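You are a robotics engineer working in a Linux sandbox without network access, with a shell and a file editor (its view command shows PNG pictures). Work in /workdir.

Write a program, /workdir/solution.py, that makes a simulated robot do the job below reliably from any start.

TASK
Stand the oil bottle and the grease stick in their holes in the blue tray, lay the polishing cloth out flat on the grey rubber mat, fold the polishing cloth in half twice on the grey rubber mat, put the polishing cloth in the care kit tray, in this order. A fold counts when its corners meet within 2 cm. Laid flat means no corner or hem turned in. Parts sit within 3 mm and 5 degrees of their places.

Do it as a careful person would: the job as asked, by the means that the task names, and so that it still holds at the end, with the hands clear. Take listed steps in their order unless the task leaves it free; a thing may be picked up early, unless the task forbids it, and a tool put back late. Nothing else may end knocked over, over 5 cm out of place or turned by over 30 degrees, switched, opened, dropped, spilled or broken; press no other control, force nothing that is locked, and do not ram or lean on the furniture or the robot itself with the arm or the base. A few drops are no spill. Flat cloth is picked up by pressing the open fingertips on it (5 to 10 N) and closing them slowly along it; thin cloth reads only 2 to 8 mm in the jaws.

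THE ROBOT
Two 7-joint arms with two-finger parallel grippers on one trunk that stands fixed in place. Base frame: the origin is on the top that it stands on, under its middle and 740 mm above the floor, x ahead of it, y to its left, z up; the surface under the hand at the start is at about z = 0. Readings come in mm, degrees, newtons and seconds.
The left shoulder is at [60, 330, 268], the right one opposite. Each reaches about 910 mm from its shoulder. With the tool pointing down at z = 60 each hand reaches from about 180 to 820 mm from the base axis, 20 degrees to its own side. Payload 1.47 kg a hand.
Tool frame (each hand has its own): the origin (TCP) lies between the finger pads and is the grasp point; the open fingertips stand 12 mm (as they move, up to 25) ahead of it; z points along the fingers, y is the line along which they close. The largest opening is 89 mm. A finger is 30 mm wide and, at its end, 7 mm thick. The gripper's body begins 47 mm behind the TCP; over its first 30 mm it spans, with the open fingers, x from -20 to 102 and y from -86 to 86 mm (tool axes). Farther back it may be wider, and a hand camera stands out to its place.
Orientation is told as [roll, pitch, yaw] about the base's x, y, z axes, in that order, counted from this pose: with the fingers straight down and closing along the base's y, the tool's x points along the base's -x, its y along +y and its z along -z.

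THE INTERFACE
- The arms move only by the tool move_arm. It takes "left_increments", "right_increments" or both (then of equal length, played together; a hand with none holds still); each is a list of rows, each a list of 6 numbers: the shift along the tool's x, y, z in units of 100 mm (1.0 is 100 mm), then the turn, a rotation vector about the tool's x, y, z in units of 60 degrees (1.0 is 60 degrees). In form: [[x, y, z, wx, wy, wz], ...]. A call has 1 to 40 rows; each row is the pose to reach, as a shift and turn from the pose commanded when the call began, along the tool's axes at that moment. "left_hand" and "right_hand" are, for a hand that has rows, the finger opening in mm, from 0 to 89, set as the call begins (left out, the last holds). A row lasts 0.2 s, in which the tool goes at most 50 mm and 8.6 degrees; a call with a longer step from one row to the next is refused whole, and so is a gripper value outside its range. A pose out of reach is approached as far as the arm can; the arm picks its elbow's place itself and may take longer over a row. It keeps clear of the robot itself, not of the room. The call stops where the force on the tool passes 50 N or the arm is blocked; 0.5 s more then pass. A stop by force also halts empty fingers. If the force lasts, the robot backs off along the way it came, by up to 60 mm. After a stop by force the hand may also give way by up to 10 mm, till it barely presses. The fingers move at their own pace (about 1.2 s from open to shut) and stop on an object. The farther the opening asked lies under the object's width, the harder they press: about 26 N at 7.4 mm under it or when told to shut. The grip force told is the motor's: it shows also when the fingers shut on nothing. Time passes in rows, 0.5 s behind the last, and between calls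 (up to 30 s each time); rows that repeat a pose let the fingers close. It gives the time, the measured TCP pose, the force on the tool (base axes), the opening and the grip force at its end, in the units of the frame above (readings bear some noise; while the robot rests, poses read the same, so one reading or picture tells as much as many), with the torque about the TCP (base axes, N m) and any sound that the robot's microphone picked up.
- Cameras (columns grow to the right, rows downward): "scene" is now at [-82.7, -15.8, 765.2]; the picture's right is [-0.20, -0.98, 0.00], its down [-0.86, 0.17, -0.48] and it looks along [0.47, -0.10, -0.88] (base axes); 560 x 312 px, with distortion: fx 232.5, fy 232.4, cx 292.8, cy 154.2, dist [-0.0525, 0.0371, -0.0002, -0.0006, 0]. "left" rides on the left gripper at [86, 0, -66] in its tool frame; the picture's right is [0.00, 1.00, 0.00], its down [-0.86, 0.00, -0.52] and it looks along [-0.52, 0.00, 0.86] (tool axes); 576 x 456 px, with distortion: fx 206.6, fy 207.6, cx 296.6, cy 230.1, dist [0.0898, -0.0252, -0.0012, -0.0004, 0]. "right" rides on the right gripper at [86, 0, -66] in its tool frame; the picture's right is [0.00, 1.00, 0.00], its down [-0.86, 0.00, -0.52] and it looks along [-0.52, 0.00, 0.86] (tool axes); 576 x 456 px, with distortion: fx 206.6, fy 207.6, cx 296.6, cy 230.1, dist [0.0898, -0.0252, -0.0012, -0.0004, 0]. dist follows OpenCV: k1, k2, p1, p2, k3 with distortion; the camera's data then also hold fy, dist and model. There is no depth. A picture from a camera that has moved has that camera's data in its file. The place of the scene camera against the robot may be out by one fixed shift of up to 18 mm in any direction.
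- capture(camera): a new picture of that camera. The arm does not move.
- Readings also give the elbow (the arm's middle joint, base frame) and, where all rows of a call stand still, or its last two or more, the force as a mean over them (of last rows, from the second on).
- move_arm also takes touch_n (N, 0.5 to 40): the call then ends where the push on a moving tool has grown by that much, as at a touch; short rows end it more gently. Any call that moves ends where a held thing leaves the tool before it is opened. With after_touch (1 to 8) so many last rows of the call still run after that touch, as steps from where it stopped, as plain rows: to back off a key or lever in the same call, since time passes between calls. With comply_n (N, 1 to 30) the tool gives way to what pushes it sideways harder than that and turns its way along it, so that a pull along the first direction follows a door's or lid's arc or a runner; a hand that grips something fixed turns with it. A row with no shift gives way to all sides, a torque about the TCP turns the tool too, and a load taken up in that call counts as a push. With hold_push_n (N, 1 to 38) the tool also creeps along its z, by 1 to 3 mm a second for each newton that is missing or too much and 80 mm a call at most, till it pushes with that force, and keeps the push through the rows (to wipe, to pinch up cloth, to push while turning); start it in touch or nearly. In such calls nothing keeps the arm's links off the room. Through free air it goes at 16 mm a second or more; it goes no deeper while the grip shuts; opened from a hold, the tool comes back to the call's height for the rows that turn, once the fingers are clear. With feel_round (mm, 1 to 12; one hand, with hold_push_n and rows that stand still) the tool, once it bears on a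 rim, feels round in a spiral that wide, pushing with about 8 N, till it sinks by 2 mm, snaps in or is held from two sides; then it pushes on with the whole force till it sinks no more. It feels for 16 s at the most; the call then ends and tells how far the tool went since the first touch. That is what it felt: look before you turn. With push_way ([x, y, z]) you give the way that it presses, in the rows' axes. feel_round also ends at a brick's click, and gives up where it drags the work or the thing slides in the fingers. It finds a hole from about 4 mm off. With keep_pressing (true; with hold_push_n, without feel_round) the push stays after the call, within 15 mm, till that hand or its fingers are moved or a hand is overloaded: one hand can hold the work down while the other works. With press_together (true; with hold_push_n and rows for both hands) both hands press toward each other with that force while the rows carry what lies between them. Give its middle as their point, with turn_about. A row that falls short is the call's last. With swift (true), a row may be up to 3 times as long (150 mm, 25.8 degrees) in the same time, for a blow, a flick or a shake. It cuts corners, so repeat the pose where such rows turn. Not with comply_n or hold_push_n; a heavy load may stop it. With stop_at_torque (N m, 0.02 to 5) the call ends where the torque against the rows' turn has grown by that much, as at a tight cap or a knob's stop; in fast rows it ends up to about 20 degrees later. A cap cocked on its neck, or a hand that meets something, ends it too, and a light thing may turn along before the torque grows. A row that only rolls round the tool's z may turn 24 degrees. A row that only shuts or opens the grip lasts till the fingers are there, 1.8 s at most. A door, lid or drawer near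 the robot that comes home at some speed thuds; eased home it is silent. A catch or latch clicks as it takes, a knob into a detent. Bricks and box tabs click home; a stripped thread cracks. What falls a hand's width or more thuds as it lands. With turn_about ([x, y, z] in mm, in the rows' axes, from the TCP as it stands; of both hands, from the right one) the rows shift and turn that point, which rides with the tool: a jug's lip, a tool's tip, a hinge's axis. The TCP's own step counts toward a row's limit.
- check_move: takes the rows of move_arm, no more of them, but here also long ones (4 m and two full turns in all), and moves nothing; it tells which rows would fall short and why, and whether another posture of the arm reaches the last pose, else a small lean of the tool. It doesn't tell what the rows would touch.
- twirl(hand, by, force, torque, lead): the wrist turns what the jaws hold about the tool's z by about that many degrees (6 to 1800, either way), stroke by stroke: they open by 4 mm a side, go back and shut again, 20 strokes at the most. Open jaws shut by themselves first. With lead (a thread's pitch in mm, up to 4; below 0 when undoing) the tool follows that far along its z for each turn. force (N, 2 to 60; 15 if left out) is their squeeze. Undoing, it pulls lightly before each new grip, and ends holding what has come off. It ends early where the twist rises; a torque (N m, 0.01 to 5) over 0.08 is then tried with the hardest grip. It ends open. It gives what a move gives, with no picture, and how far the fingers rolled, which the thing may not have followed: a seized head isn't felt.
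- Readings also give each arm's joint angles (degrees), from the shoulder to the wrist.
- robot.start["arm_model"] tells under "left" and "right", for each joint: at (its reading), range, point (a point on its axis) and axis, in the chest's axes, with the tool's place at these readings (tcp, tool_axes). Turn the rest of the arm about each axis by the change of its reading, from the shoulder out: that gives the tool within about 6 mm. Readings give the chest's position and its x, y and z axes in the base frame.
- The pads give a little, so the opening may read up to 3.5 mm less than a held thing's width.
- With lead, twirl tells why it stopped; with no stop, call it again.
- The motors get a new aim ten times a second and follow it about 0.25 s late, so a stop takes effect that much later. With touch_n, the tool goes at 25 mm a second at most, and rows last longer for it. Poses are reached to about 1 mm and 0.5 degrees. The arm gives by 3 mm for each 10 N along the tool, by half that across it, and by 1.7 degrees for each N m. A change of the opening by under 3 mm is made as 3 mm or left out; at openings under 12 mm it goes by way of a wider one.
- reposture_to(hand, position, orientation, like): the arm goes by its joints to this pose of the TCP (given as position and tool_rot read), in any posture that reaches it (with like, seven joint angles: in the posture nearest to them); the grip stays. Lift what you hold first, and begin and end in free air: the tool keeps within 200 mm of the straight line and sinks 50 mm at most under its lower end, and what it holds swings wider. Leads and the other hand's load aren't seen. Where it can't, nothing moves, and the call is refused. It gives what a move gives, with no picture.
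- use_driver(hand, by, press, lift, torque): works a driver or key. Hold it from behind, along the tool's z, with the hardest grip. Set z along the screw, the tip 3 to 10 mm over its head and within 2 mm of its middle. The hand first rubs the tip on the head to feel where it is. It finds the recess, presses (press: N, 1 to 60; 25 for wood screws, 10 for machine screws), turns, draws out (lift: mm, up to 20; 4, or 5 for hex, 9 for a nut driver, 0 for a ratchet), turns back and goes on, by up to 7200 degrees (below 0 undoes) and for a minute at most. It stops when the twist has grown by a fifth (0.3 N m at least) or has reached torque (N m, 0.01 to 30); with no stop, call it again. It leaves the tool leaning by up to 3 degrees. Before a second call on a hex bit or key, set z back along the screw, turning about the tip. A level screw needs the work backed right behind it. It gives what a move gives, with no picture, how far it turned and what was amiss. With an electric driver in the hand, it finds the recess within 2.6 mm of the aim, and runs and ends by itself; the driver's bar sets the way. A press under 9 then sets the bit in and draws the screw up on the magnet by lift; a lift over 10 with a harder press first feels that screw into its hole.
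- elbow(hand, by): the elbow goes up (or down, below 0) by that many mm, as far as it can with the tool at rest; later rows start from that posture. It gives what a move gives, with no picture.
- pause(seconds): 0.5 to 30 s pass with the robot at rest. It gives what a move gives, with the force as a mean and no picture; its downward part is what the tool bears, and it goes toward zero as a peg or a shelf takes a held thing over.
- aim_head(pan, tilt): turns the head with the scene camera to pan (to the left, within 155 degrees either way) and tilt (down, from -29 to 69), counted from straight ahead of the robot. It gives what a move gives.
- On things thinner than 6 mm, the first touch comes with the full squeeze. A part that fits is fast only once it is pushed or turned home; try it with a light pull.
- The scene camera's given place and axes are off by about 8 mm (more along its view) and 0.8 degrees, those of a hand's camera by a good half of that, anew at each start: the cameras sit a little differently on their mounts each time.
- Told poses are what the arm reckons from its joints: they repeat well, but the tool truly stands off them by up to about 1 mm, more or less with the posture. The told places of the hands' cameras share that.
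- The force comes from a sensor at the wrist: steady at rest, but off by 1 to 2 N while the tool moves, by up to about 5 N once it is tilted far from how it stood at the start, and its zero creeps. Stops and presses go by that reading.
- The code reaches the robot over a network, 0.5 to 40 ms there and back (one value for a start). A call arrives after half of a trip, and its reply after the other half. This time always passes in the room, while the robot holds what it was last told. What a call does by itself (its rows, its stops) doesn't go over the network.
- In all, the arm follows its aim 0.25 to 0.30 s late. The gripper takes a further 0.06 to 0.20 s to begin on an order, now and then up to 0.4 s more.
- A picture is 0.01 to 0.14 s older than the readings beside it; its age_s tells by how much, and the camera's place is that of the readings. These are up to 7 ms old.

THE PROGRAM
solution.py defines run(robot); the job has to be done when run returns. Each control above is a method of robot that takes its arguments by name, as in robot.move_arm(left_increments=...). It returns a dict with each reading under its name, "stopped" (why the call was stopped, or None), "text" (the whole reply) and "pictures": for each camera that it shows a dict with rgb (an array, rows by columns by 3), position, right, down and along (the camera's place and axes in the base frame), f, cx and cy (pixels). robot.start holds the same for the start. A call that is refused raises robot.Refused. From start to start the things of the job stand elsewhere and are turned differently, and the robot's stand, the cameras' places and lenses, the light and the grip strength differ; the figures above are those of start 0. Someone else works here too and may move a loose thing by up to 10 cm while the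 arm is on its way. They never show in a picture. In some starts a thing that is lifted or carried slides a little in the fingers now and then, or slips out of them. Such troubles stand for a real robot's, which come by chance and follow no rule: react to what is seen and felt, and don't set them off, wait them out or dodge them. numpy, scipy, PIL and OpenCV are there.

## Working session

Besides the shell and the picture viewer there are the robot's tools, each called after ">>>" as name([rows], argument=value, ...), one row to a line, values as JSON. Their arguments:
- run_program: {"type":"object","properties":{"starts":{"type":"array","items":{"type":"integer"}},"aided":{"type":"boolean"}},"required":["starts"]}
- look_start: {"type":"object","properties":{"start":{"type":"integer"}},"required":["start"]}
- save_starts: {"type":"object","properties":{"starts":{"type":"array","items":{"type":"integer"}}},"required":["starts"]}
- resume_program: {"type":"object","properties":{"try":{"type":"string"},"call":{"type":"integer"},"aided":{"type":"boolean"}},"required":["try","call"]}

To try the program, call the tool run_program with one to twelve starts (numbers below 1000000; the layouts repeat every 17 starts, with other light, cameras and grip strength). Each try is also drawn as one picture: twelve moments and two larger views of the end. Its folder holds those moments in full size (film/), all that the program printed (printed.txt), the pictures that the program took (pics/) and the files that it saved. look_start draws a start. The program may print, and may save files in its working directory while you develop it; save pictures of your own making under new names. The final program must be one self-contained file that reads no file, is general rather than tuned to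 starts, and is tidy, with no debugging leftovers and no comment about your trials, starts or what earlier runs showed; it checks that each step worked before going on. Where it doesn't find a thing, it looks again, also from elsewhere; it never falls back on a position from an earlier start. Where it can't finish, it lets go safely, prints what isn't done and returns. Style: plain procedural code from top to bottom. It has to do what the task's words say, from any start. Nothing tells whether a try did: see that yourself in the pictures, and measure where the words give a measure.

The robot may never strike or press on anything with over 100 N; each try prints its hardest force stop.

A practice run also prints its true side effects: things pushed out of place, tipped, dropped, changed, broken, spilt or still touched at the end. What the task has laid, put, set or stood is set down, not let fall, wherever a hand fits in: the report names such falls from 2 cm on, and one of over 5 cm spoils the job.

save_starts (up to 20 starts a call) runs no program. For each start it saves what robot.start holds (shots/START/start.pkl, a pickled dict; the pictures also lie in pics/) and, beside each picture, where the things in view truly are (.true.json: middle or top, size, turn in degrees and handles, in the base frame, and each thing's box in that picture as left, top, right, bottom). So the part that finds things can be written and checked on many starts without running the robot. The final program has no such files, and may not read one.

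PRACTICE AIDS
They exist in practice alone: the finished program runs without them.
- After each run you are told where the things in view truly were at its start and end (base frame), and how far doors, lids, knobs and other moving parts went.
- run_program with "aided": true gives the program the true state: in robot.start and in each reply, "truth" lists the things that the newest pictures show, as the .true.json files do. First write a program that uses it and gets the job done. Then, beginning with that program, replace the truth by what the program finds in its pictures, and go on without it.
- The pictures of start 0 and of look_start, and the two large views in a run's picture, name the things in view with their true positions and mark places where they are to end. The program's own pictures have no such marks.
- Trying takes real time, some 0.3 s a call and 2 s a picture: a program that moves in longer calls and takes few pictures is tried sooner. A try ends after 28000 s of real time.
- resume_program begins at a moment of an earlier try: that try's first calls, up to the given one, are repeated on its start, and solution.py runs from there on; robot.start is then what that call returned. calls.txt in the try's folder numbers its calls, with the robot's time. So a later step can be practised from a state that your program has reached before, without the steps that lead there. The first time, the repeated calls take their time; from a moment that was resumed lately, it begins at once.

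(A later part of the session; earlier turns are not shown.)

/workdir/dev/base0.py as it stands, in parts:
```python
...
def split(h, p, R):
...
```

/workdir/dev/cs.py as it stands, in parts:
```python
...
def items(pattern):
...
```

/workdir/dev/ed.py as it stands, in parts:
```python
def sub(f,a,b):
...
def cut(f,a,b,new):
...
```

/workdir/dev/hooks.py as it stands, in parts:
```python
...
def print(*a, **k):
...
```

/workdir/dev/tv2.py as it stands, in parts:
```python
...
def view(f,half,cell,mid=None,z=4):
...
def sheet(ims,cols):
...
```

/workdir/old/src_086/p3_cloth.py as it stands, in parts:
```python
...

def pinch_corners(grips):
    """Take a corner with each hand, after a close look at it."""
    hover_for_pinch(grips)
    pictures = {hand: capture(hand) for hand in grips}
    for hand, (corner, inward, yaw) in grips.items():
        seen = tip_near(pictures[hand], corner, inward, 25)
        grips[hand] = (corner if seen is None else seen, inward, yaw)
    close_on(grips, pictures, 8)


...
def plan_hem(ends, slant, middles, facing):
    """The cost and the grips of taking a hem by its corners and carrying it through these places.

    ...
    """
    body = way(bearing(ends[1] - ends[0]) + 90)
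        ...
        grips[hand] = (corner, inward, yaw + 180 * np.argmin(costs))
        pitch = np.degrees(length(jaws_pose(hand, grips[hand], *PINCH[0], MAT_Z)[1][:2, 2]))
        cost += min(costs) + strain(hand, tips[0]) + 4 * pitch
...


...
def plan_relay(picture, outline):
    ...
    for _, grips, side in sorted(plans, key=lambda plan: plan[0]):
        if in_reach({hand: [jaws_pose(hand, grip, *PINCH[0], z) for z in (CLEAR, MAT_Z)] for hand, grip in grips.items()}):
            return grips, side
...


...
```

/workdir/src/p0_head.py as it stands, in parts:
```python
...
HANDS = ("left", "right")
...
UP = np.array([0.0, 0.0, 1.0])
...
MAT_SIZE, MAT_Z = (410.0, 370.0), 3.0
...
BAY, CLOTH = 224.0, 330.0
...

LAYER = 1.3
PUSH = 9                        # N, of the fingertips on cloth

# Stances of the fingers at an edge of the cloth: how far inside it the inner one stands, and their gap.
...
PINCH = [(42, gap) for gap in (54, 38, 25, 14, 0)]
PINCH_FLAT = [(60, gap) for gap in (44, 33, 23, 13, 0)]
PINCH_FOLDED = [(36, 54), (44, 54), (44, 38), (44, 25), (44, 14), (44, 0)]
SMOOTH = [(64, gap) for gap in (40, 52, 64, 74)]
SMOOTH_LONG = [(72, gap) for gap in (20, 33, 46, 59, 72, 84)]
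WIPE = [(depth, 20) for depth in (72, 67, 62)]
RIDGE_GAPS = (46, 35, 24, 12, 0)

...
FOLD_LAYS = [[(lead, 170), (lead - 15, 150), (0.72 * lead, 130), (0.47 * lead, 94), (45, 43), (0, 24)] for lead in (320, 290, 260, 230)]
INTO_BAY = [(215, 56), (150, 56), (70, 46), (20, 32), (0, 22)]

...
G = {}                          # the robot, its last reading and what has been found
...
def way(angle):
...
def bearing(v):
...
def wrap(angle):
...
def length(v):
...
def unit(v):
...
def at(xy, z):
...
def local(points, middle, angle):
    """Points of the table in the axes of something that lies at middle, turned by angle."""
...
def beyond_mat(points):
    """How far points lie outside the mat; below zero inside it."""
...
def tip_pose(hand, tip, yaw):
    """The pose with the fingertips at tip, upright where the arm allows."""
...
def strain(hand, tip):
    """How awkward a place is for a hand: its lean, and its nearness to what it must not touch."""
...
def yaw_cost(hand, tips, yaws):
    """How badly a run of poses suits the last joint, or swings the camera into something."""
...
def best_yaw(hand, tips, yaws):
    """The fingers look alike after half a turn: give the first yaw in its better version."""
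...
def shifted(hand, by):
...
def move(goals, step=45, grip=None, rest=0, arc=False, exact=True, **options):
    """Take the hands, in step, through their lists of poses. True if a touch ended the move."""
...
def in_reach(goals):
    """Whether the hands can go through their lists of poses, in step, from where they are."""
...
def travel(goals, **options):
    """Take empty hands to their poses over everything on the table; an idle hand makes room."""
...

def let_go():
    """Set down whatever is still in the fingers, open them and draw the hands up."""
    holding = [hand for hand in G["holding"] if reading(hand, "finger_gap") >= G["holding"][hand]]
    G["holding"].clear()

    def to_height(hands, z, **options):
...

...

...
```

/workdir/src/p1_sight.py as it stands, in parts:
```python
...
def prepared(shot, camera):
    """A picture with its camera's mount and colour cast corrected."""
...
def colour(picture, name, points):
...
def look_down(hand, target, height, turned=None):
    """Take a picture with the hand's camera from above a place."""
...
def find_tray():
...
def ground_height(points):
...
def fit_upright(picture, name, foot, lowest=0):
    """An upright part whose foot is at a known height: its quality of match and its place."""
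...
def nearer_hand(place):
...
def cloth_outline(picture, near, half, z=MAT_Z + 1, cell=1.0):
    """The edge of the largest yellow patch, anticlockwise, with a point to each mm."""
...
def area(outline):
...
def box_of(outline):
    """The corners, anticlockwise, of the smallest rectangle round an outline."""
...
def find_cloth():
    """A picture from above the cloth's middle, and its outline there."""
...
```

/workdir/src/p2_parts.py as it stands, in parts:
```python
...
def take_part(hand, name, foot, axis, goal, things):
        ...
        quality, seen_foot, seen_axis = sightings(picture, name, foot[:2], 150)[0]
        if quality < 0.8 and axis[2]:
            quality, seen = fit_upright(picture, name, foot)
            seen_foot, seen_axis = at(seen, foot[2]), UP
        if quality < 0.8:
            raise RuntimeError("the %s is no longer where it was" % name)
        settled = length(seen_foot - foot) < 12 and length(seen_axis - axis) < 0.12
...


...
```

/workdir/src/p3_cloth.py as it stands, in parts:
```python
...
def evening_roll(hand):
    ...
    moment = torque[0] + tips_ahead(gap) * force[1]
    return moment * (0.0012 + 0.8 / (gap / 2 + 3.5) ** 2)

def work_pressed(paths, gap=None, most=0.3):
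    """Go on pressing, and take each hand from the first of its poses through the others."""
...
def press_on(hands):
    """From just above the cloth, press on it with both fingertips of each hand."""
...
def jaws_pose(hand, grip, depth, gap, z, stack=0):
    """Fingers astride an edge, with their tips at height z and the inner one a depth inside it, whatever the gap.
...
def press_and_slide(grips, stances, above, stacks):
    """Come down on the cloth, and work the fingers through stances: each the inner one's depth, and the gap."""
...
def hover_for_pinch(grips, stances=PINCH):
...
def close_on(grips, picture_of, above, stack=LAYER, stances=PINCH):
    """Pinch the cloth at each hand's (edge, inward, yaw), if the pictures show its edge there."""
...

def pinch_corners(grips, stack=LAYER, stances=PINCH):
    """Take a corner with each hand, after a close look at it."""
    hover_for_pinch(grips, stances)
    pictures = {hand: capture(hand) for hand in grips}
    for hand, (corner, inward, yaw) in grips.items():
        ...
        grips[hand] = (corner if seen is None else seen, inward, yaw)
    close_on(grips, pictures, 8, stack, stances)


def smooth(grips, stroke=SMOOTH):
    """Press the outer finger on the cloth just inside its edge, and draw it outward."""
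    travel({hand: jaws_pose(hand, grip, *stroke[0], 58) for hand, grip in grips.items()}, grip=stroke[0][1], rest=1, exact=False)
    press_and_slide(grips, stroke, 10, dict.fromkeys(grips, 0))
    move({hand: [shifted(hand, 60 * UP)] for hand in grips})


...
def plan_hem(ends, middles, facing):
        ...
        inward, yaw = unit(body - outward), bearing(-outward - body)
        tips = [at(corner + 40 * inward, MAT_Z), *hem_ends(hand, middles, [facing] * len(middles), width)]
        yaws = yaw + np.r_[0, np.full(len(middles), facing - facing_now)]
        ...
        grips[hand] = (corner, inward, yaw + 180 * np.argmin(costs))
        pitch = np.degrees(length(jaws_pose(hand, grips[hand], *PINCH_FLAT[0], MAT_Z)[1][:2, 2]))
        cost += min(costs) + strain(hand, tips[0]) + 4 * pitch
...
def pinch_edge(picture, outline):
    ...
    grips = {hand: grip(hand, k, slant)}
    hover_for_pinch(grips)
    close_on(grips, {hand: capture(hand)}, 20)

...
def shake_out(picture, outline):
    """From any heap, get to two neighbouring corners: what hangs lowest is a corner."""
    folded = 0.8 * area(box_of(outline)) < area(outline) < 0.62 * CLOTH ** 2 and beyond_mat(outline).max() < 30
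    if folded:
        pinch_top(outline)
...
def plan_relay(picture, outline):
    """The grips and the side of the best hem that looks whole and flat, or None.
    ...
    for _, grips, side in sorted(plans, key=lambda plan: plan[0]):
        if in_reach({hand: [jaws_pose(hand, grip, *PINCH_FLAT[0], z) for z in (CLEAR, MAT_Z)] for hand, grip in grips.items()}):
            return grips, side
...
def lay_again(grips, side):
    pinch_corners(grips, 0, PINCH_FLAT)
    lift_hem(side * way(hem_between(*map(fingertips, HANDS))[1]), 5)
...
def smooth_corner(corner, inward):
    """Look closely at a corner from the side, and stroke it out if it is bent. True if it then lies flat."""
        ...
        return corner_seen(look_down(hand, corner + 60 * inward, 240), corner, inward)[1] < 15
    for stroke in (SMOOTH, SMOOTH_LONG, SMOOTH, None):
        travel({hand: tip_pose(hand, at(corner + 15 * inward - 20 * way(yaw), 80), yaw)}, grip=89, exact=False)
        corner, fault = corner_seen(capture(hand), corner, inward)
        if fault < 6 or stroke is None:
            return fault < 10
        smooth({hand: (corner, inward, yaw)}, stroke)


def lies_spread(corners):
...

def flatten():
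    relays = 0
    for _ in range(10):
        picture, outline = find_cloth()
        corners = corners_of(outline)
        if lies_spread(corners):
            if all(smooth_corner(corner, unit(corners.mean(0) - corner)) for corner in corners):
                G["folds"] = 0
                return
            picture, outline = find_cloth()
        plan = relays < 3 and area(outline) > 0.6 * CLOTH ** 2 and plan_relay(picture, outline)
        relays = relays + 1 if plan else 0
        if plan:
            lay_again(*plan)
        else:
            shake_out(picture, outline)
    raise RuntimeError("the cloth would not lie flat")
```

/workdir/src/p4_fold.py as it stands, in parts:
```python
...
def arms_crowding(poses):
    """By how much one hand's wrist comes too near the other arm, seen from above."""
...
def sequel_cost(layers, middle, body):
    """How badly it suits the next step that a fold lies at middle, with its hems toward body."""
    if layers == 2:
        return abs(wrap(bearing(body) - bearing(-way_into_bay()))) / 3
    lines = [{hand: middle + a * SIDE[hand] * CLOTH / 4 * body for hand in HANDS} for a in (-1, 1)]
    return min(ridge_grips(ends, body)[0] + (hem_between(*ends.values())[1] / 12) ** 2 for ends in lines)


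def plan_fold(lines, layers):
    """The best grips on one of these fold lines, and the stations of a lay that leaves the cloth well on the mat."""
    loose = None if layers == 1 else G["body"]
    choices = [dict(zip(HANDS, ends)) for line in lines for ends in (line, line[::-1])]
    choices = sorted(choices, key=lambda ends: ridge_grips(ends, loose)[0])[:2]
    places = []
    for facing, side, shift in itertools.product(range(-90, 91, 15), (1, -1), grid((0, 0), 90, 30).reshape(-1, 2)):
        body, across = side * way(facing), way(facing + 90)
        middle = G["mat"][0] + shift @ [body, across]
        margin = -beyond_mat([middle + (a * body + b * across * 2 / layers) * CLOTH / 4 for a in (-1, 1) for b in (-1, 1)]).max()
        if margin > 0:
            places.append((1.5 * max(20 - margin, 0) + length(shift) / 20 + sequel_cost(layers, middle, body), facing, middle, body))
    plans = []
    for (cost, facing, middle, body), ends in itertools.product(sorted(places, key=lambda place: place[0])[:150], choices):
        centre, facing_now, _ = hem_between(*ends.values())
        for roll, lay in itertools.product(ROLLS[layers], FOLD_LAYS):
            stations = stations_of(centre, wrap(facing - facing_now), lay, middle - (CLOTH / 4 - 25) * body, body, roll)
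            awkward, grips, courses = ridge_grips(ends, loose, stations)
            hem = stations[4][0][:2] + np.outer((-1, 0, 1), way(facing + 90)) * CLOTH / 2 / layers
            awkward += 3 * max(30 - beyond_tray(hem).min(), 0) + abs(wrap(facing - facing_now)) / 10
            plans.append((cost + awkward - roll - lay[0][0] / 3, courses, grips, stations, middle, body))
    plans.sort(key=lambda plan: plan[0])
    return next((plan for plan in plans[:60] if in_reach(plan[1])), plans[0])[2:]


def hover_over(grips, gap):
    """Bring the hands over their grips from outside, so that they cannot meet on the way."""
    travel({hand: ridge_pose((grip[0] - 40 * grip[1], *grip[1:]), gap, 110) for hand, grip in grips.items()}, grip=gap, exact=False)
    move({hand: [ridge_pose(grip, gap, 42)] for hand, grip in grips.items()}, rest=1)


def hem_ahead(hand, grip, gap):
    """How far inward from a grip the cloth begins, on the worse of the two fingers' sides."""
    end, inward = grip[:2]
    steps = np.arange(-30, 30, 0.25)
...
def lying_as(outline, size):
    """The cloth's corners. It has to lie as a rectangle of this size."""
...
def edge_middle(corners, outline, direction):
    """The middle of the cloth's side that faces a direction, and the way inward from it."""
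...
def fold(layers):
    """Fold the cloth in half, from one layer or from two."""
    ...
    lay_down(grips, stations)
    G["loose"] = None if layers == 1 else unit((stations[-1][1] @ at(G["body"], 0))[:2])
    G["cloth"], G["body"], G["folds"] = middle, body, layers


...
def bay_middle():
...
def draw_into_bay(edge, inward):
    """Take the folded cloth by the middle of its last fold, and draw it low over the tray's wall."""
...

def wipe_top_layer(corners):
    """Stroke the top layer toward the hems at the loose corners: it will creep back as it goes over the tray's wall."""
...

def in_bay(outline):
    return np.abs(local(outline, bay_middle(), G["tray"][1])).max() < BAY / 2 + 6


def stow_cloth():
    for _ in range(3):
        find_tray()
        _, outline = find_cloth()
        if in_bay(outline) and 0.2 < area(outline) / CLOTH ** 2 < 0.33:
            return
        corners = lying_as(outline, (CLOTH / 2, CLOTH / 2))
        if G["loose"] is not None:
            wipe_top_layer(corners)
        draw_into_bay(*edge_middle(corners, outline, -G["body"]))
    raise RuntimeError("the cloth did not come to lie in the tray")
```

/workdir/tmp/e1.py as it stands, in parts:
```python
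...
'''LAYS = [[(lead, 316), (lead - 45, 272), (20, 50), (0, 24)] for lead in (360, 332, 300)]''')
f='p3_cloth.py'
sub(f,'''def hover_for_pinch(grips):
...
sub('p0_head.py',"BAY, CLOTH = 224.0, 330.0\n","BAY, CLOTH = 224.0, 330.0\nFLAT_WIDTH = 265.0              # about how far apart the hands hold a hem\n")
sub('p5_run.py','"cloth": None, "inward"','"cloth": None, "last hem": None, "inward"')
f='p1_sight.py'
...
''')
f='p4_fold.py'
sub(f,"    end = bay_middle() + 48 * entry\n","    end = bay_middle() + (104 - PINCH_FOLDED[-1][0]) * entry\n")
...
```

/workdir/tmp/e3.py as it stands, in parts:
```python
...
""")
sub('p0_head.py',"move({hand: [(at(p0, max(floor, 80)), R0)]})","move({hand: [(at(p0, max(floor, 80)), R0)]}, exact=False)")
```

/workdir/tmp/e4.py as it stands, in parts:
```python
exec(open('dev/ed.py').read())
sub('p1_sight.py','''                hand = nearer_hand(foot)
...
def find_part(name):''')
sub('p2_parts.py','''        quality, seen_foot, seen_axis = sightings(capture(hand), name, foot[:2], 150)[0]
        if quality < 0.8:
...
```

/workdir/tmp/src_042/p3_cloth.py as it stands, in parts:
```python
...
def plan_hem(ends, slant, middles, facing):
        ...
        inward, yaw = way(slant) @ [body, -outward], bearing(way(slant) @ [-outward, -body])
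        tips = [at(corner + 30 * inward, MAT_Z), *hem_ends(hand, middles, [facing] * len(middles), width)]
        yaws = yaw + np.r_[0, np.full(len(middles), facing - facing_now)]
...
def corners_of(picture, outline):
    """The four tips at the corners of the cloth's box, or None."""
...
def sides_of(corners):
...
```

View /workdir/tmp/a.png

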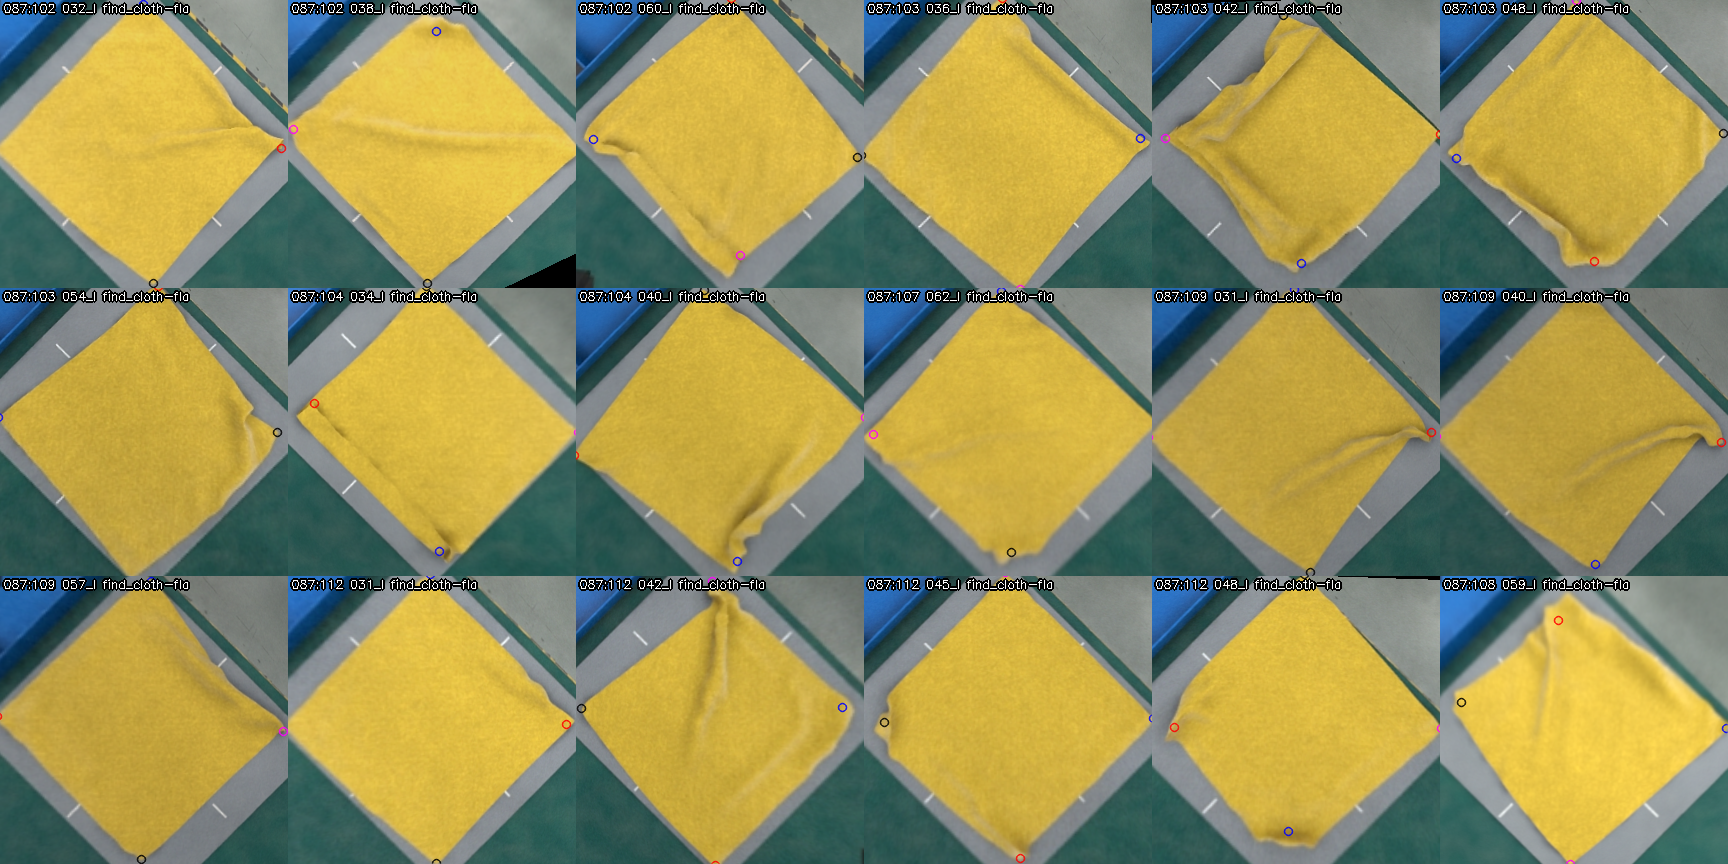

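```bash
cd /workdir; cp -r src old/src_087
cat > tmp/e2.py <<'E'
exec(open('dev/ed.py').read())
sub('p0_head.py',"PINCH_FLAT = [(60, gap) for gap in (44, 33, 23, 13, 0)]\n","")
sub('p0_head.py',"PINCH_FOLDED = [(36, 54), (44, 54), (44, 38), (44, 25), (44, 14), (44, 0)]","PINCH_FOLDED = [(40, 66), (50, 66)] + [(59, gap) for gap in (66, 49, 33, 18, 0)]")
sub('p0_head.py',"WIPE = [(depth, 20) for depth in (72, 67, 62)]\n","")
sub('p0_head.py',"INTO_BAY = ","LANDING = [(40, 60), (39, 35), (29, 18), (11, 13), (0, 10)]\nINTO_BAY = ")
sub('p0_head.py',"LAYER = 1.3\n","LAYER = 1.3\nPATIENCE = 1500                 # s, after which the cloth is not begun anew\n")
sub('p2_parts.py','''        if quality < 0.8 and axis[2]:
            quality, seen = fit_upright(picture, name, foot)
            seen_foot, seen_axis = at(seen, foot[2]), UP
        if quality < 0.8:
            raise''','''        least = 0.8
        if quality < least and axis[2]:
            quality, seen = fit_upright(picture, name, foot)
            seen_foot, seen_axis, least = at(seen, foot[2]), UP, 0.6
        if quality < least:
            raise''')
sub('p3_cloth.py',"    return moment * (0.0012 + 0.8 / (gap / 2 + 3.5) ** 2)","    return moment * (0.0012 + 0.8 / (gap / 2 + 3.5) ** 2) if gap > 5 else 0")
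sub('p3_cloth.py',"def pinch_corners(grips, stack=LAYER, stances=PINCH):","def pinch_corners(grips):")
sub('p3_cloth.py',"    hover_for_pinch(grips, stances)\n    pictures","    hover_for_pinch(grips)\n    pictures")
sub('p3_cloth.py',"    close_on(grips, pictures, 8, stack, stances)","    close_on(grips, pictures, 8)")
sub('p3_cloth.py',"def smooth(grips, stroke=SMOOTH):","def smooth(grips, stances=SMOOTH):")
sub('p3_cloth.py','''    travel({hand: jaws_pose(hand, grip, *stroke[0], 58) for hand, grip in grips.items()}, grip=stroke[0][1], rest=1, exact=False)
    press_and_slide(grips, stroke, 10, dict.fromkeys(grips, 0))
    move({hand: [shifted(hand, 60 * UP)] for hand in grips})
''','''    travel({hand: jaws_pose(hand, grip, *stances[0], 58) for hand, grip in grips.items()}, grip=stances[0][1], rest=1, exact=False)
    press_and_slide(grips, stances, 10, dict.fromkeys(grips, 0))
    move({hand: [shifted(hand, 60 * UP)] for hand in grips})


def landing(hand, spot, shift):
    """The cost and the poses of bringing shut fingertips down on a spot, aslant in the direction of a shift."""
    tip = at(spot, ground_height(spot))
    yaw = best_yaw(hand, [tip], [bearing(shift) + 90])
    p, R = tip_pose(hand, tip, yaw)
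    poses = [(p + at(-back * unit(shift), height + 15 * length(R[:2, 2])), R) for back, height in LANDING]
    return strain(hand, tip) + yaw_cost(hand, [tip], [yaw]), poses


def stroke(strokes):
    """Press each hand's shut fingertips on its spot of the cloth, and draw them along its shift."""
    ways = {hand: landing(hand, *strokes[hand])[1] for hand in strokes}
    travel({hand: poses[0] for hand, poses in ways.items()}, grip=0, rest=1, exact=False)
    move({hand: poses[1:] for hand, poses in ways.items()}, step=15, rest=1)
    press_on(strokes)
    shares = np.r_[np.linspace(0, 1, 2 + int(max(length(shift) for _, shift in strokes.values()) / 4)), 1]
    work_pressed({hand: [shifted(hand, at(share * shift, 0)) for share in shares] for hand, (_, shift) in strokes.items()})
    move({hand: [shifted(hand, 60 * UP)] for hand in strokes})
''')
sub('p3_cloth.py',"tips = [at(corner + 40 * inward, MAT_Z), *hem_ends","tips = [at(corner + 30 * inward, MAT_Z), *hem_ends")
sub('p3_cloth.py',"grips[hand], *PINCH_FLAT[0], MAT_Z)","grips[hand], *PINCH[0], MAT_Z)")
sub('p3_cloth.py',"grip, *PINCH_FLAT[0], z)","grip, *PINCH[0], z)")
sub('p3_cloth.py',"    pinch_corners(grips, 0, PINCH_FLAT)","    pinch_corners(grips)")
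sub('p3_cloth.py','''    for stroke in (SMOOTH, SMOOTH_LONG, SMOOTH, None):''','''    for stances in (SMOOTH, SMOOTH_LONG, SMOOTH, None):''')
sub('p3_cloth.py','''        if fault < 6 or stroke is None:
            return fault < 10
        smooth({hand: (corner, inward, yaw)}, stroke)
''','''        if fault < 6 or stances is None:
            return fault < 10
        smooth({hand: (corner, inward, yaw)}, stances)


def slack_lines(outline):
    """The lines across nearly flat cloth that are too short, worst first: by how much, and the strokes that draw them out."""
    box = box_of(outline)
    if area(outline) < 0.84 * CLOTH ** 2 or np.abs(sides_of(box) - CLOTH).max() > 35:
        return []
    lines = []
    for k, share in itertools.product((0, 1), (0.13, 0.31, 0.5, 0.69, 0.87)):
        origin, along, size = box[k] + share * (box[k - 1] - box[k]), unit(box[k + 1] - box[k]), sides_of(box)[k]
        run, aside = local(outline, origin, bearing(along)).T
        dents = [depth[(np.abs(aside) < 10) & (depth < 60)] for depth in (run, size - run)]
        if min(map(len, dents)):
            dents = np.array([np.median(dent) for dent in dents])
            short = CLOTH + 3 - size + dents.sum()
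            pulls = short * (dents + 2) / (dents + 2).sum() + 3
            ends = [(origin + (dents[0] + 14) * along, -pulls[0] * along), (origin + (size - dents[1] - 14) * along, pulls[1] * along)]
            lines += [(short, dict(zip(HANDS, sorted(ends, key=lambda end: -end[0][1]))))] * int(short > 6)
    return sorted(lines, key=lambda line: -line[0])


def can_stroke(strokes):
    costs, ways = zip(*(landing(hand, *strokes[hand]) for hand in HANDS))
    return (max(costs) + arms_crowding({hand: poses[-1] for hand, poses in zip(HANDS, ways)}) < 45
            and in_reach({hand: poses[::4] for hand, poses in zip(HANDS, ways)}))


def pull_out():
    """Draw the slack out of the cloth for as long as that helps. Gives the last picture and outline."""
    before = np.inf
    while True:
        picture, outline = find_cloth()
        lines = slack_lines(outline)
        slack = sum(short for short, _ in lines)
        strokes = slack < before - 6 and next((strokes for _, strokes in lines if can_stroke(strokes)), None)
        if not strokes:
            return picture, outline
        stroke(strokes)
        before = slack
''')
sub('p3_cloth.py','''        picture, outline = find_cloth()
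        corners = corners_of(outline)
        if lies_spread''','''        picture, outline = pull_out()
        corners = corners_of(outline)
        if lies_spread''')
E
python3 tmp/e2.py; cat dev/mock.py
```

```text
# offline smoke test: kinematic robot, flat-shaded pictures, scripted cloth polygon in M["cloth"]
exec(open('/workdir/dev/load.py').read())
M = {"verbose": False}
class Mock:
    class Refused(Exception): pass
    def __init__(s, folder):
        s.start = shot(0)[0]; begin(s); G['robot'] = s; G['holding'] = {}
        mat, tray = {'A': ((491, 4, 45), (745, 245, -45)), 'B': ((421, 4, 45), (675, 245, -45)), 'C': ((295, 200, 90), (304, 550, 0))}[folder]
        G.update({'mat': (np.array(mat[:2], float), mat[2]), 'tray': (np.array(tray[:2], float), tray[2]), 'hole end': {'oil bottle': -1, 'grease stick': 1}})
        G['survey'] = prepared(shot({'A': 0, 'B': 1, 'C': 3}[folder])[0]['pictures']['scene'], 'scene')
        G['mount'] = {c: np.zeros(6) for c in G['mount']}; G['gain'] = {c: np.ones(3) for c in G['gain']}
        G['stowed'] = {n: hole_of(n) for n in PARTS}; s.r = dict(s.start, stopped=None); s.rays = {}
    def move_arm(s, **k):
        r = dict(s.r, stopped=None); G['reading'] = s.r
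        for h in HANDS:
            rows = k.get(h + '_increments')
            if not rows: continue
            rows = np.array(rows); assert len(rows) <= 40
            p, R = pose_of(h)
            ps = [(p, R)] + [(p + R @ x[:3] * 100, R @ turn(x[3:] * 60)) for x in rows]
            st = np.array([increment(a, b) for a, b in zip(ps, ps[1:])])
            assert length(st[:, :3]).max() < 0.5 and length(st[:, 3:]).max() * 60 < 8.6, st
            if 'touch_n' in k: ps = ps[:-1]; r['stopped'] = 'touch'
            if 'touch_n' in k and len(k.get('right_increments', [])) and len(k.get('left_increments', [])):
                ps = [(at((p[0], SIDE[h] * M['taut'].pop(0) / 2), p[2]), R)]
            p, R = ps[-1]
            if 'hold_push_n' in k: p = at(p, 28)
            over = max(overreach(h, *x) for x in ps)
            r[h + '_position'] = p; r[h + '_tool_rot'] = Rotation.from_matrix(R @ TOOL_DOWN).as_euler('xyz', degrees=True)
            r[h + '_joint angles'] = [0] * 6 + [wrist_turn(h, p, r[h + '_tool_rot'][2]) - 180]
            if h + '_hand' in k: r[h + '_finger_gap'] = max(k[h + '_hand'], M.get('gap', 4.5))
            if M['verbose'] or over > 5: print(sys._getframe(3).f_code.co_name, h[0], p.round(), r[h + '_tool_rot'].round(), 'J7 %.0f' % r[h + '_joint angles'][6], 'OVER %.0f' % over if over > 5 else '')
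        s.r = r
        return r
    def capture(s, camera):
        pic = dict(s.start['pictures'][camera])
        if camera != 'scene':
            p, R = pose_of(camera)
            pic.update(position=p + R @ [86, 0, -66], right=R[:, 1], down=R @ [-.857, 0, -.515], along=R @ [-.515, 0, .857])
        H, W = pic['rgb'].shape[:2]
        if camera not in s.rays:
            uv = np.stack(np.meshgrid(np.arange(W), np.arange(H)), -1).reshape(-1, 1, 2).astype(float)
            xy = cv2.undistortPoints(uv, np.array([[pic['f'], 0, pic['cx']], [0, pic['fy'], pic['cy']], [0, 0, 1]]), np.array(pic['dist'])).reshape(H, W, 2)
            s.rays[camera] = at(xy, 1)
        ray = s.rays[camera] @ np.array([pic['right'], pic['down'], pic['along']])
        hit = np.array(pic['position'])[:2] + ray[..., :2] * ((4 - pic['position'][2]) / np.minimum(ray[..., 2:], -1e-3))
        rgb = np.zeros((H, W, 3), np.uint8) + np.uint8([35, 85, 70])
        rgb[beyond_mat(hit) < 0] = (130, 135, 140); rgb[beyond_tray(hit) < 0] = (20, 70, 150)
        poly = np.array(M['cloth'], float); poly = poly[::1 if area(poly) > 0 else -1]
        inside = np.all([(hit - a) @ ((b - a)[::-1] * (-1, 1)) > 0 for a, b in zip(poly, np.roll(poly, -1, 0))], 0)
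        rgb[inside] = (190, 160, 40)
        return {'pictures': {camera: dict(pic, rgb=rgb)}}
def after(name, f):
    g = globals()[name]
    def w(*a, **k):
        out = g(*a, **k); f(out, *a); return out
    globals()[name] = w
def rect(middle, angle, a, b): return [middle + i * a / 2 * way(angle) + j * b / 2 * way(angle + 90) for i, j in ((1, 1), (-1, 1), (-1, -1), (1, -1))]
def _drag(out, hand):
    p = fingertips(hand)[:2]; e = unit(out - p); n = e[::-1] * (-1, 1)
    M['cloth'] = [p, p + 280 * e + 70 * n, p + 370 * e, p + 280 * e - 70 * n]
def _trail(out, w):
    l, r = (fingertips(h)[:2] for h in HANDS); M['cloth'] = [l, r, r + 290 * out[1] + 150 * unit(l - r)]
after('drag_out', _drag); after('trail_out', _trail)
after('lay_flat', lambda *a: M.update(cloth=rect(*G['mat'], 330, 330)))

def press_on(hands): G["unloaded"] = {hand: load_of(hand) for hand in hands}
def in_reach(goals): return True
def hem_ahead(*a): return 0
def find_tray(): pass
after('fold', lambda out, n: M.update(cloth=rect(G['cloth'], bearing(G['body']), 165, 330 / n)))
after('draw_into_bay', lambda *a: M.update(cloth=rect(G['cloth'], bearing(G['body']), 165, 165)))
```

```bash
cd /workdir; cat > tmp/e3.py <<'E'
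exec(open('dev/ed.py').read())
sub('p0_head.py',"PATIENCE = 1500                 # s, after which the cloth is not begun anew\n","PATIENCE = 1500                 # s, after which the cloth is not taken up again to be flattened\n")
sub('p3_cloth.py',"0.62 * CLOTH ** 2 and beyond_mat(outline).max() < 30\n    if folded:","0.62 * CLOTH ** 2\n    if folded and (beyond_mat(outline).max() < 30 or in_bay(outline)):")
cut('p3_cloth.py',"def flatten():",None,'''def flatten():
    relays = 0
    while True:
        picture, outline = pull_out()
        corners = corners_of(outline)
        if lies_spread(corners):
            if all(smooth_corner(corner, unit(corners.mean(0) - corner)) for corner in corners):
                G["folds"] = 0
                return
            picture, outline = find_cloth()
        if G["reading"]["t"] > PATIENCE:
            raise TimeoutError("the cloth would not lie flat")
        plan = relays < 3 and area(outline) > 0.6 * CLOTH ** 2 and plan_relay(picture, outline)
        relays = relays + 1 if plan else 0
        if plan:
            lay_again(*plan)
        else:
            shake_out(picture, outline)
''')
sub('p4_fold.py','''    G["loose"] = None if layers == 1 else unit((stations[-1][1] @ at(G["body"], 0))[:2])
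    G["cloth"], G["body"], G["folds"] = middle, body, layers
''','''    if layers == 2:
        G["loose"] = 90 * np.sign(wrap(bearing(stations[-1][1] @ at(G["body"], 0)) - bearing(body)))
    G["cloth"], G["body"], G["folds"] = middle, body, layers


# ---------------------------------------------------------------- checking that the corners meet

def loose_corner(outline):
    """The corner of the twice folded cloth where all its hems meet, and the ways outward across them."""
    box = box_of(outline)
    body = max(unit(np.roll(box, -1, 0) - box), key=lambda side: side @ G["body"])
    axes = np.array([body, way(bearing(body) + G["loose"])])
    return box[np.argmax(box @ axes.sum(0))], axes


def hem_depth(picture, corner, out, along, z):
    """How far inside the cloth's edge the innermost hem lies at a corner. A hem shows as a faint dark line."""
    depth, slope = np.meshgrid(np.arange(-8, 40, 0.5), np.linspace(-0.25, 0.25, 11))
    run = np.arange(18, 56, 2)
    lines = corner - (depth[..., None] + slope[..., None] * run)[..., None] * out - run[:, None] * along
    inside, edge = (colour(picture, "redness", at(lines - by * out, z)) for by in (1.5, -1))
    contrast, midway = np.percentile((inside - edge) / (inside + 10), 30, axis=-1), depth + slope * run.mean()
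    plain = (contrast > 0.035) & (midway > -3)
    if not plain.any():
        return 0
    return (depth + 8 * slope).flat[np.argmax(contrast * (plain & (midway > midway[plain].max() - 3)))]


def top_layer_lag(corner, axes):
    """Look closely at the loose corner: where it is, and how far the top layer stops short of it either way."""
    spot = corner - 20 * axes.sum(0)
    picture, z = look_down(nearer_hand(spot), spot, 115), ground_height(spot) + 4 * LAYER
    outline = cloth_outline(picture, corner, 120, z)
    if outline is None or length(outline - corner).min() > 35:
        raise RuntimeError("the cloth is no longer where it was")
    corner = (outline[length(outline - corner) < 45] @ axes.T).max(0) @ axes
    return corner, np.maximum([hem_depth(picture, corner, *ways, z) for ways in (axes, axes[::-1])], 0)


def stroke_top(spot, shift):
    stroke({min(HANDS, key=lambda hand: landing(hand, spot, shift)[0]): (spot, shift)})


def require_meeting(lag, most):
    """Have the cloth folded anew if its corners are too far apart, and there is time."""
    if length(lag) > most and G["reading"]["t"] < PATIENCE - 300:
        G["folds"] = None
        raise RuntimeError("the cloth's corners are %.0f mm apart" % length(lag))
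    if length(lag) > 20:
        print("Not done: the cloth's corners are %.0f mm apart" % length(lag))


def even_on_mat():
    corner, axes = loose_corner(find_cloth()[1])
    corner, lag = top_layer_lag(corner, axes)
    if lag[1] > 7:
        stroke_top(corner - (lag + 40) @ axes, (lag[1] - 2) * axes[1])
        corner, lag = top_layer_lag(corner, axes)
    require_meeting(lag, 16)
''')
cut('p4_fold.py',"def wipe_top_layer(corners):",None,'''def in_bay(outline):
    return np.abs(local(outline, bay_middle(), G["tray"][1])).max() < BAY / 2 + 6


def even_in_bay(outline):
    """Stroke a top layer that has crept back toward the wall, which stops the others. Then pat the corners down."""
    corner, axes = loose_corner(outline)
    corner, lag = top_layer_lag(corner, axes)
    walls = BAY / 2 - (corner - bay_middle()) @ axes.T
    if lag[0] > 13:
        stroke_top(corner - (lag + (32, 24)) @ axes, (walls[0] + lag[0] - 1) * axes[0])
        corner, lag = top_layer_lag(corner + walls[0] * axes[0], axes)
        walls[0] = 0
    stroke_top(corner - np.maximum(lag + (10, 13), (19, 24) - walls) @ axes, axes[0])
    require_meeting(top_layer_lag(corner, axes)[1], 20)


def stow_cloth():
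    for _ in range(3):
        find_tray()
        _, outline = find_cloth()
        if in_bay(outline) and 0.2 < area(outline) / CLOTH ** 2 < 0.33:
            return even_in_bay(outline)
        draw_into_bay(*edge_middle(lying_as(outline, (CLOTH / 2, CLOTH / 2)), outline, -G["body"]))
    raise RuntimeError("the cloth did not come to lie in the tray")
''')
sub('p5_run.py',"        fold(2)\n","        fold(2)\n        even_on_mat()\n")
sub('p5_run.py',"            let_go()\n    return False","            let_go()\n        except TimeoutError as trouble:\n            print(\"Giving up:\", trouble)\n            break\n    return False")
E
python3 tmp/e3.py
cat > tmp/t9.py <<'E'
import sys; sys.argv=['x']
exec(open('/workdir/dev/tv2.py').read())
def in_reach(g): return True
ims=[]
fs=open('/workdir/tmp/list.txt').read().split()
for f in fs:
    d=pickle.load(open('/workdir/'+f,'rb')); G.update(d['G']); G['reading']=d['reading']; pic=prepared(d['pic'],d['cam'])
    o=cloth_outline(pic,G['cloth'] if G['cloth'] is not None else G['mat'][0],420)
    lines=slack_lines(o)
    print(f[5:22],'area %.2f'%(area(o)/CLOTH**2),sides_of(box_of(o))[:2].round(),[('%.0f'%s,can_stroke(st)) for s,st in lines])
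    im=view('/workdir/'+f,250,1.7); mid=np.array(d['all']['polishing cloth']['centre'][:2])
    px=lambda p: tuple(np.int32(((mid+250-p)/1.7)[::-1]).tolist())
    for s,st in lines[:1]:
        for h,(spot,sh) in st.items(): cv2.arrowedLine(im,px(spot),px(spot+sh),(0,0,255) if h=='left' else (255,0,0),2)
    ims.append(im)
sheet(ims,6)
# accepted flats
for run in sorted(glob.glob('/workdir/runs/08[467]_start*')):
    fs=sorted(glob.glob(run+'/v*find_cloth-fold*.pkl'))
    if not fs: continue
    d=pickle.load(open(fs[0],'rb')); G.update(d['G']); G['reading']=d['reading']; pic=prepared(d['pic'],d['cam'])
    o=cloth_outline(pic,G['cloth'],420); lines=slack_lines(o)
    print(run[14:],'area %.2f'%(area(o)/CLOTH**2),sides_of(box_of(o))[:2].round(),[('%.0f'%s,can_stroke(st)) for s,st in lines], sides_of(np.array(d['all']['polishing cloth']['own_corners'],float)).round())
E
python3 tmp/t9.py
```

```text
087_start102/v032 area 0.95 [334. 332.] [('30', True), ('24', True), ('14', True), ('10', True), ('10', True), ('7', True), ('6', True)]
087_start102/v038 area 0.97 [337. 339.] [('21', True), ('14', True), ('11', True), ('11', True), ('9', True), ('7', True)]
087_start102/v060 area 0.91 [323. 333.] [('36', True), ('32', True), ('32', True), ('31', True), ('12', True), ('7', True)]
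087_start103/v036 area 0.96 [339. 338.] [('25', True), ('23', True), ('18', True), ('16', True)]
087_start103/v042 area 0.84 [335. 317.] []
087_start103/v048 area 0.91 [326. 329.] [('29', True), ('28', True), ('26', True), ('23', True), ('22', True), ('20', True), ('16', True), ('8', True), ('7', True)]
087_start103/v054 area 0.98 [335. 340.] [('13', True), ('11', True), ('10', True), ('7', True), ('6', True)]
087_start104/v034 area 0.92 [300. 345.] [('37', True), ('37', True), ('36', True), ('35', True), ('33', True)]
087_start104/v040 area 0.97 [344. 334.] [('29', True), ('23', True), ('19', True)]
087_start107/v062 area 0.98 [338. 333.] [('17', True), ('10', True), ('9', True), ('7', True)]
087_start109/v031 area 0.94 [337. 334.] [('25', True), ('24', True), ('20', True), ('20', True), ('13', True), ('10', True)]
087_start109/v040 area 0.94 [336. 333.] [('28', True), ('26', True), ('21', True), ('19', True), ('13', True), ('8', True)]
087_start109/v057 area 0.95 [334. 331.] [('28', True), ('26', True), ('16', True), ('13', True)]
087_start112/v031 area 0.99 [336. 334.] [('17', True), ('11', True)]
087_start112/v042 area 0.93 [338. 334.] [('38', True), ('29', True), ('24', True), ('18', True), ('17', True), ('8', True), ('8', True)]
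087_start112/v045 area 0.99 [339. 334.] [('20', True), ('14', True), ('9', True)]
087_start112/v048 area 0.98 [343. 336.] [('44', True), ('15', True), ('14', True), ('9', True)]
087_start108/v059 area 0.91 [339. 337.] [('67', True), ('41', True), ('28', True), ('20', True), ('17', True), ('13', True), ('12', True), ('10', True), ('8', True)]
086_start17 area 1.02 [337. 340.] [] [337. 335. 324. 320.]
086_start18 area 1.02 [337. 344.] [] [335. 336. 336. 332.]
086_start19 area 1.02 [339. 338.] [] [338. 335. 330. 339.]
086_start22 area 1.03 [337. 342.] [] [334. 336. 336. 333.]
086_start24 area 1.00 [338. 335.] [('7', True)] [330. 337. 334. 328.]
086_start27 area 1.02 [341. 337.] [] [325. 332. 337. 335.]
086_start30 area 1.01 [338. 336.] [('7', True)] [328. 322. 327. 326.]
086_start31 area 1.01 [341. 338.] [] [336. 335. 330. 337.]
086_start32 area 1.02 [341. 336.] [('8', True), ('8', True)] [334. 337. 336. 324.]
086_start33 area 1.00 [338. 337.] [('15', True)] [329. 338. 338. 298.]
087_start100 area 1.01 [341. 335.] [] [330. 337. 334. 332.]
087_start101 area 1.01 [338. 337.] [] [330. 325. 335. 338.]
087_start104 area 1.02 [342. 334.] [] [333. 337. 328. 333.]
087_start107 area 1.02 [340. 336.] [] [334. 334. 335. 330.]
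087_start110 area 1.01 [340. 337.] [] [336. 333. 330. 330.]
087_start111 area 0.99 [337. 338.] [('10', True), ('10', True), ('8', True), ('8', True), ('7', True)] [335. 321. 338. 329.]
```

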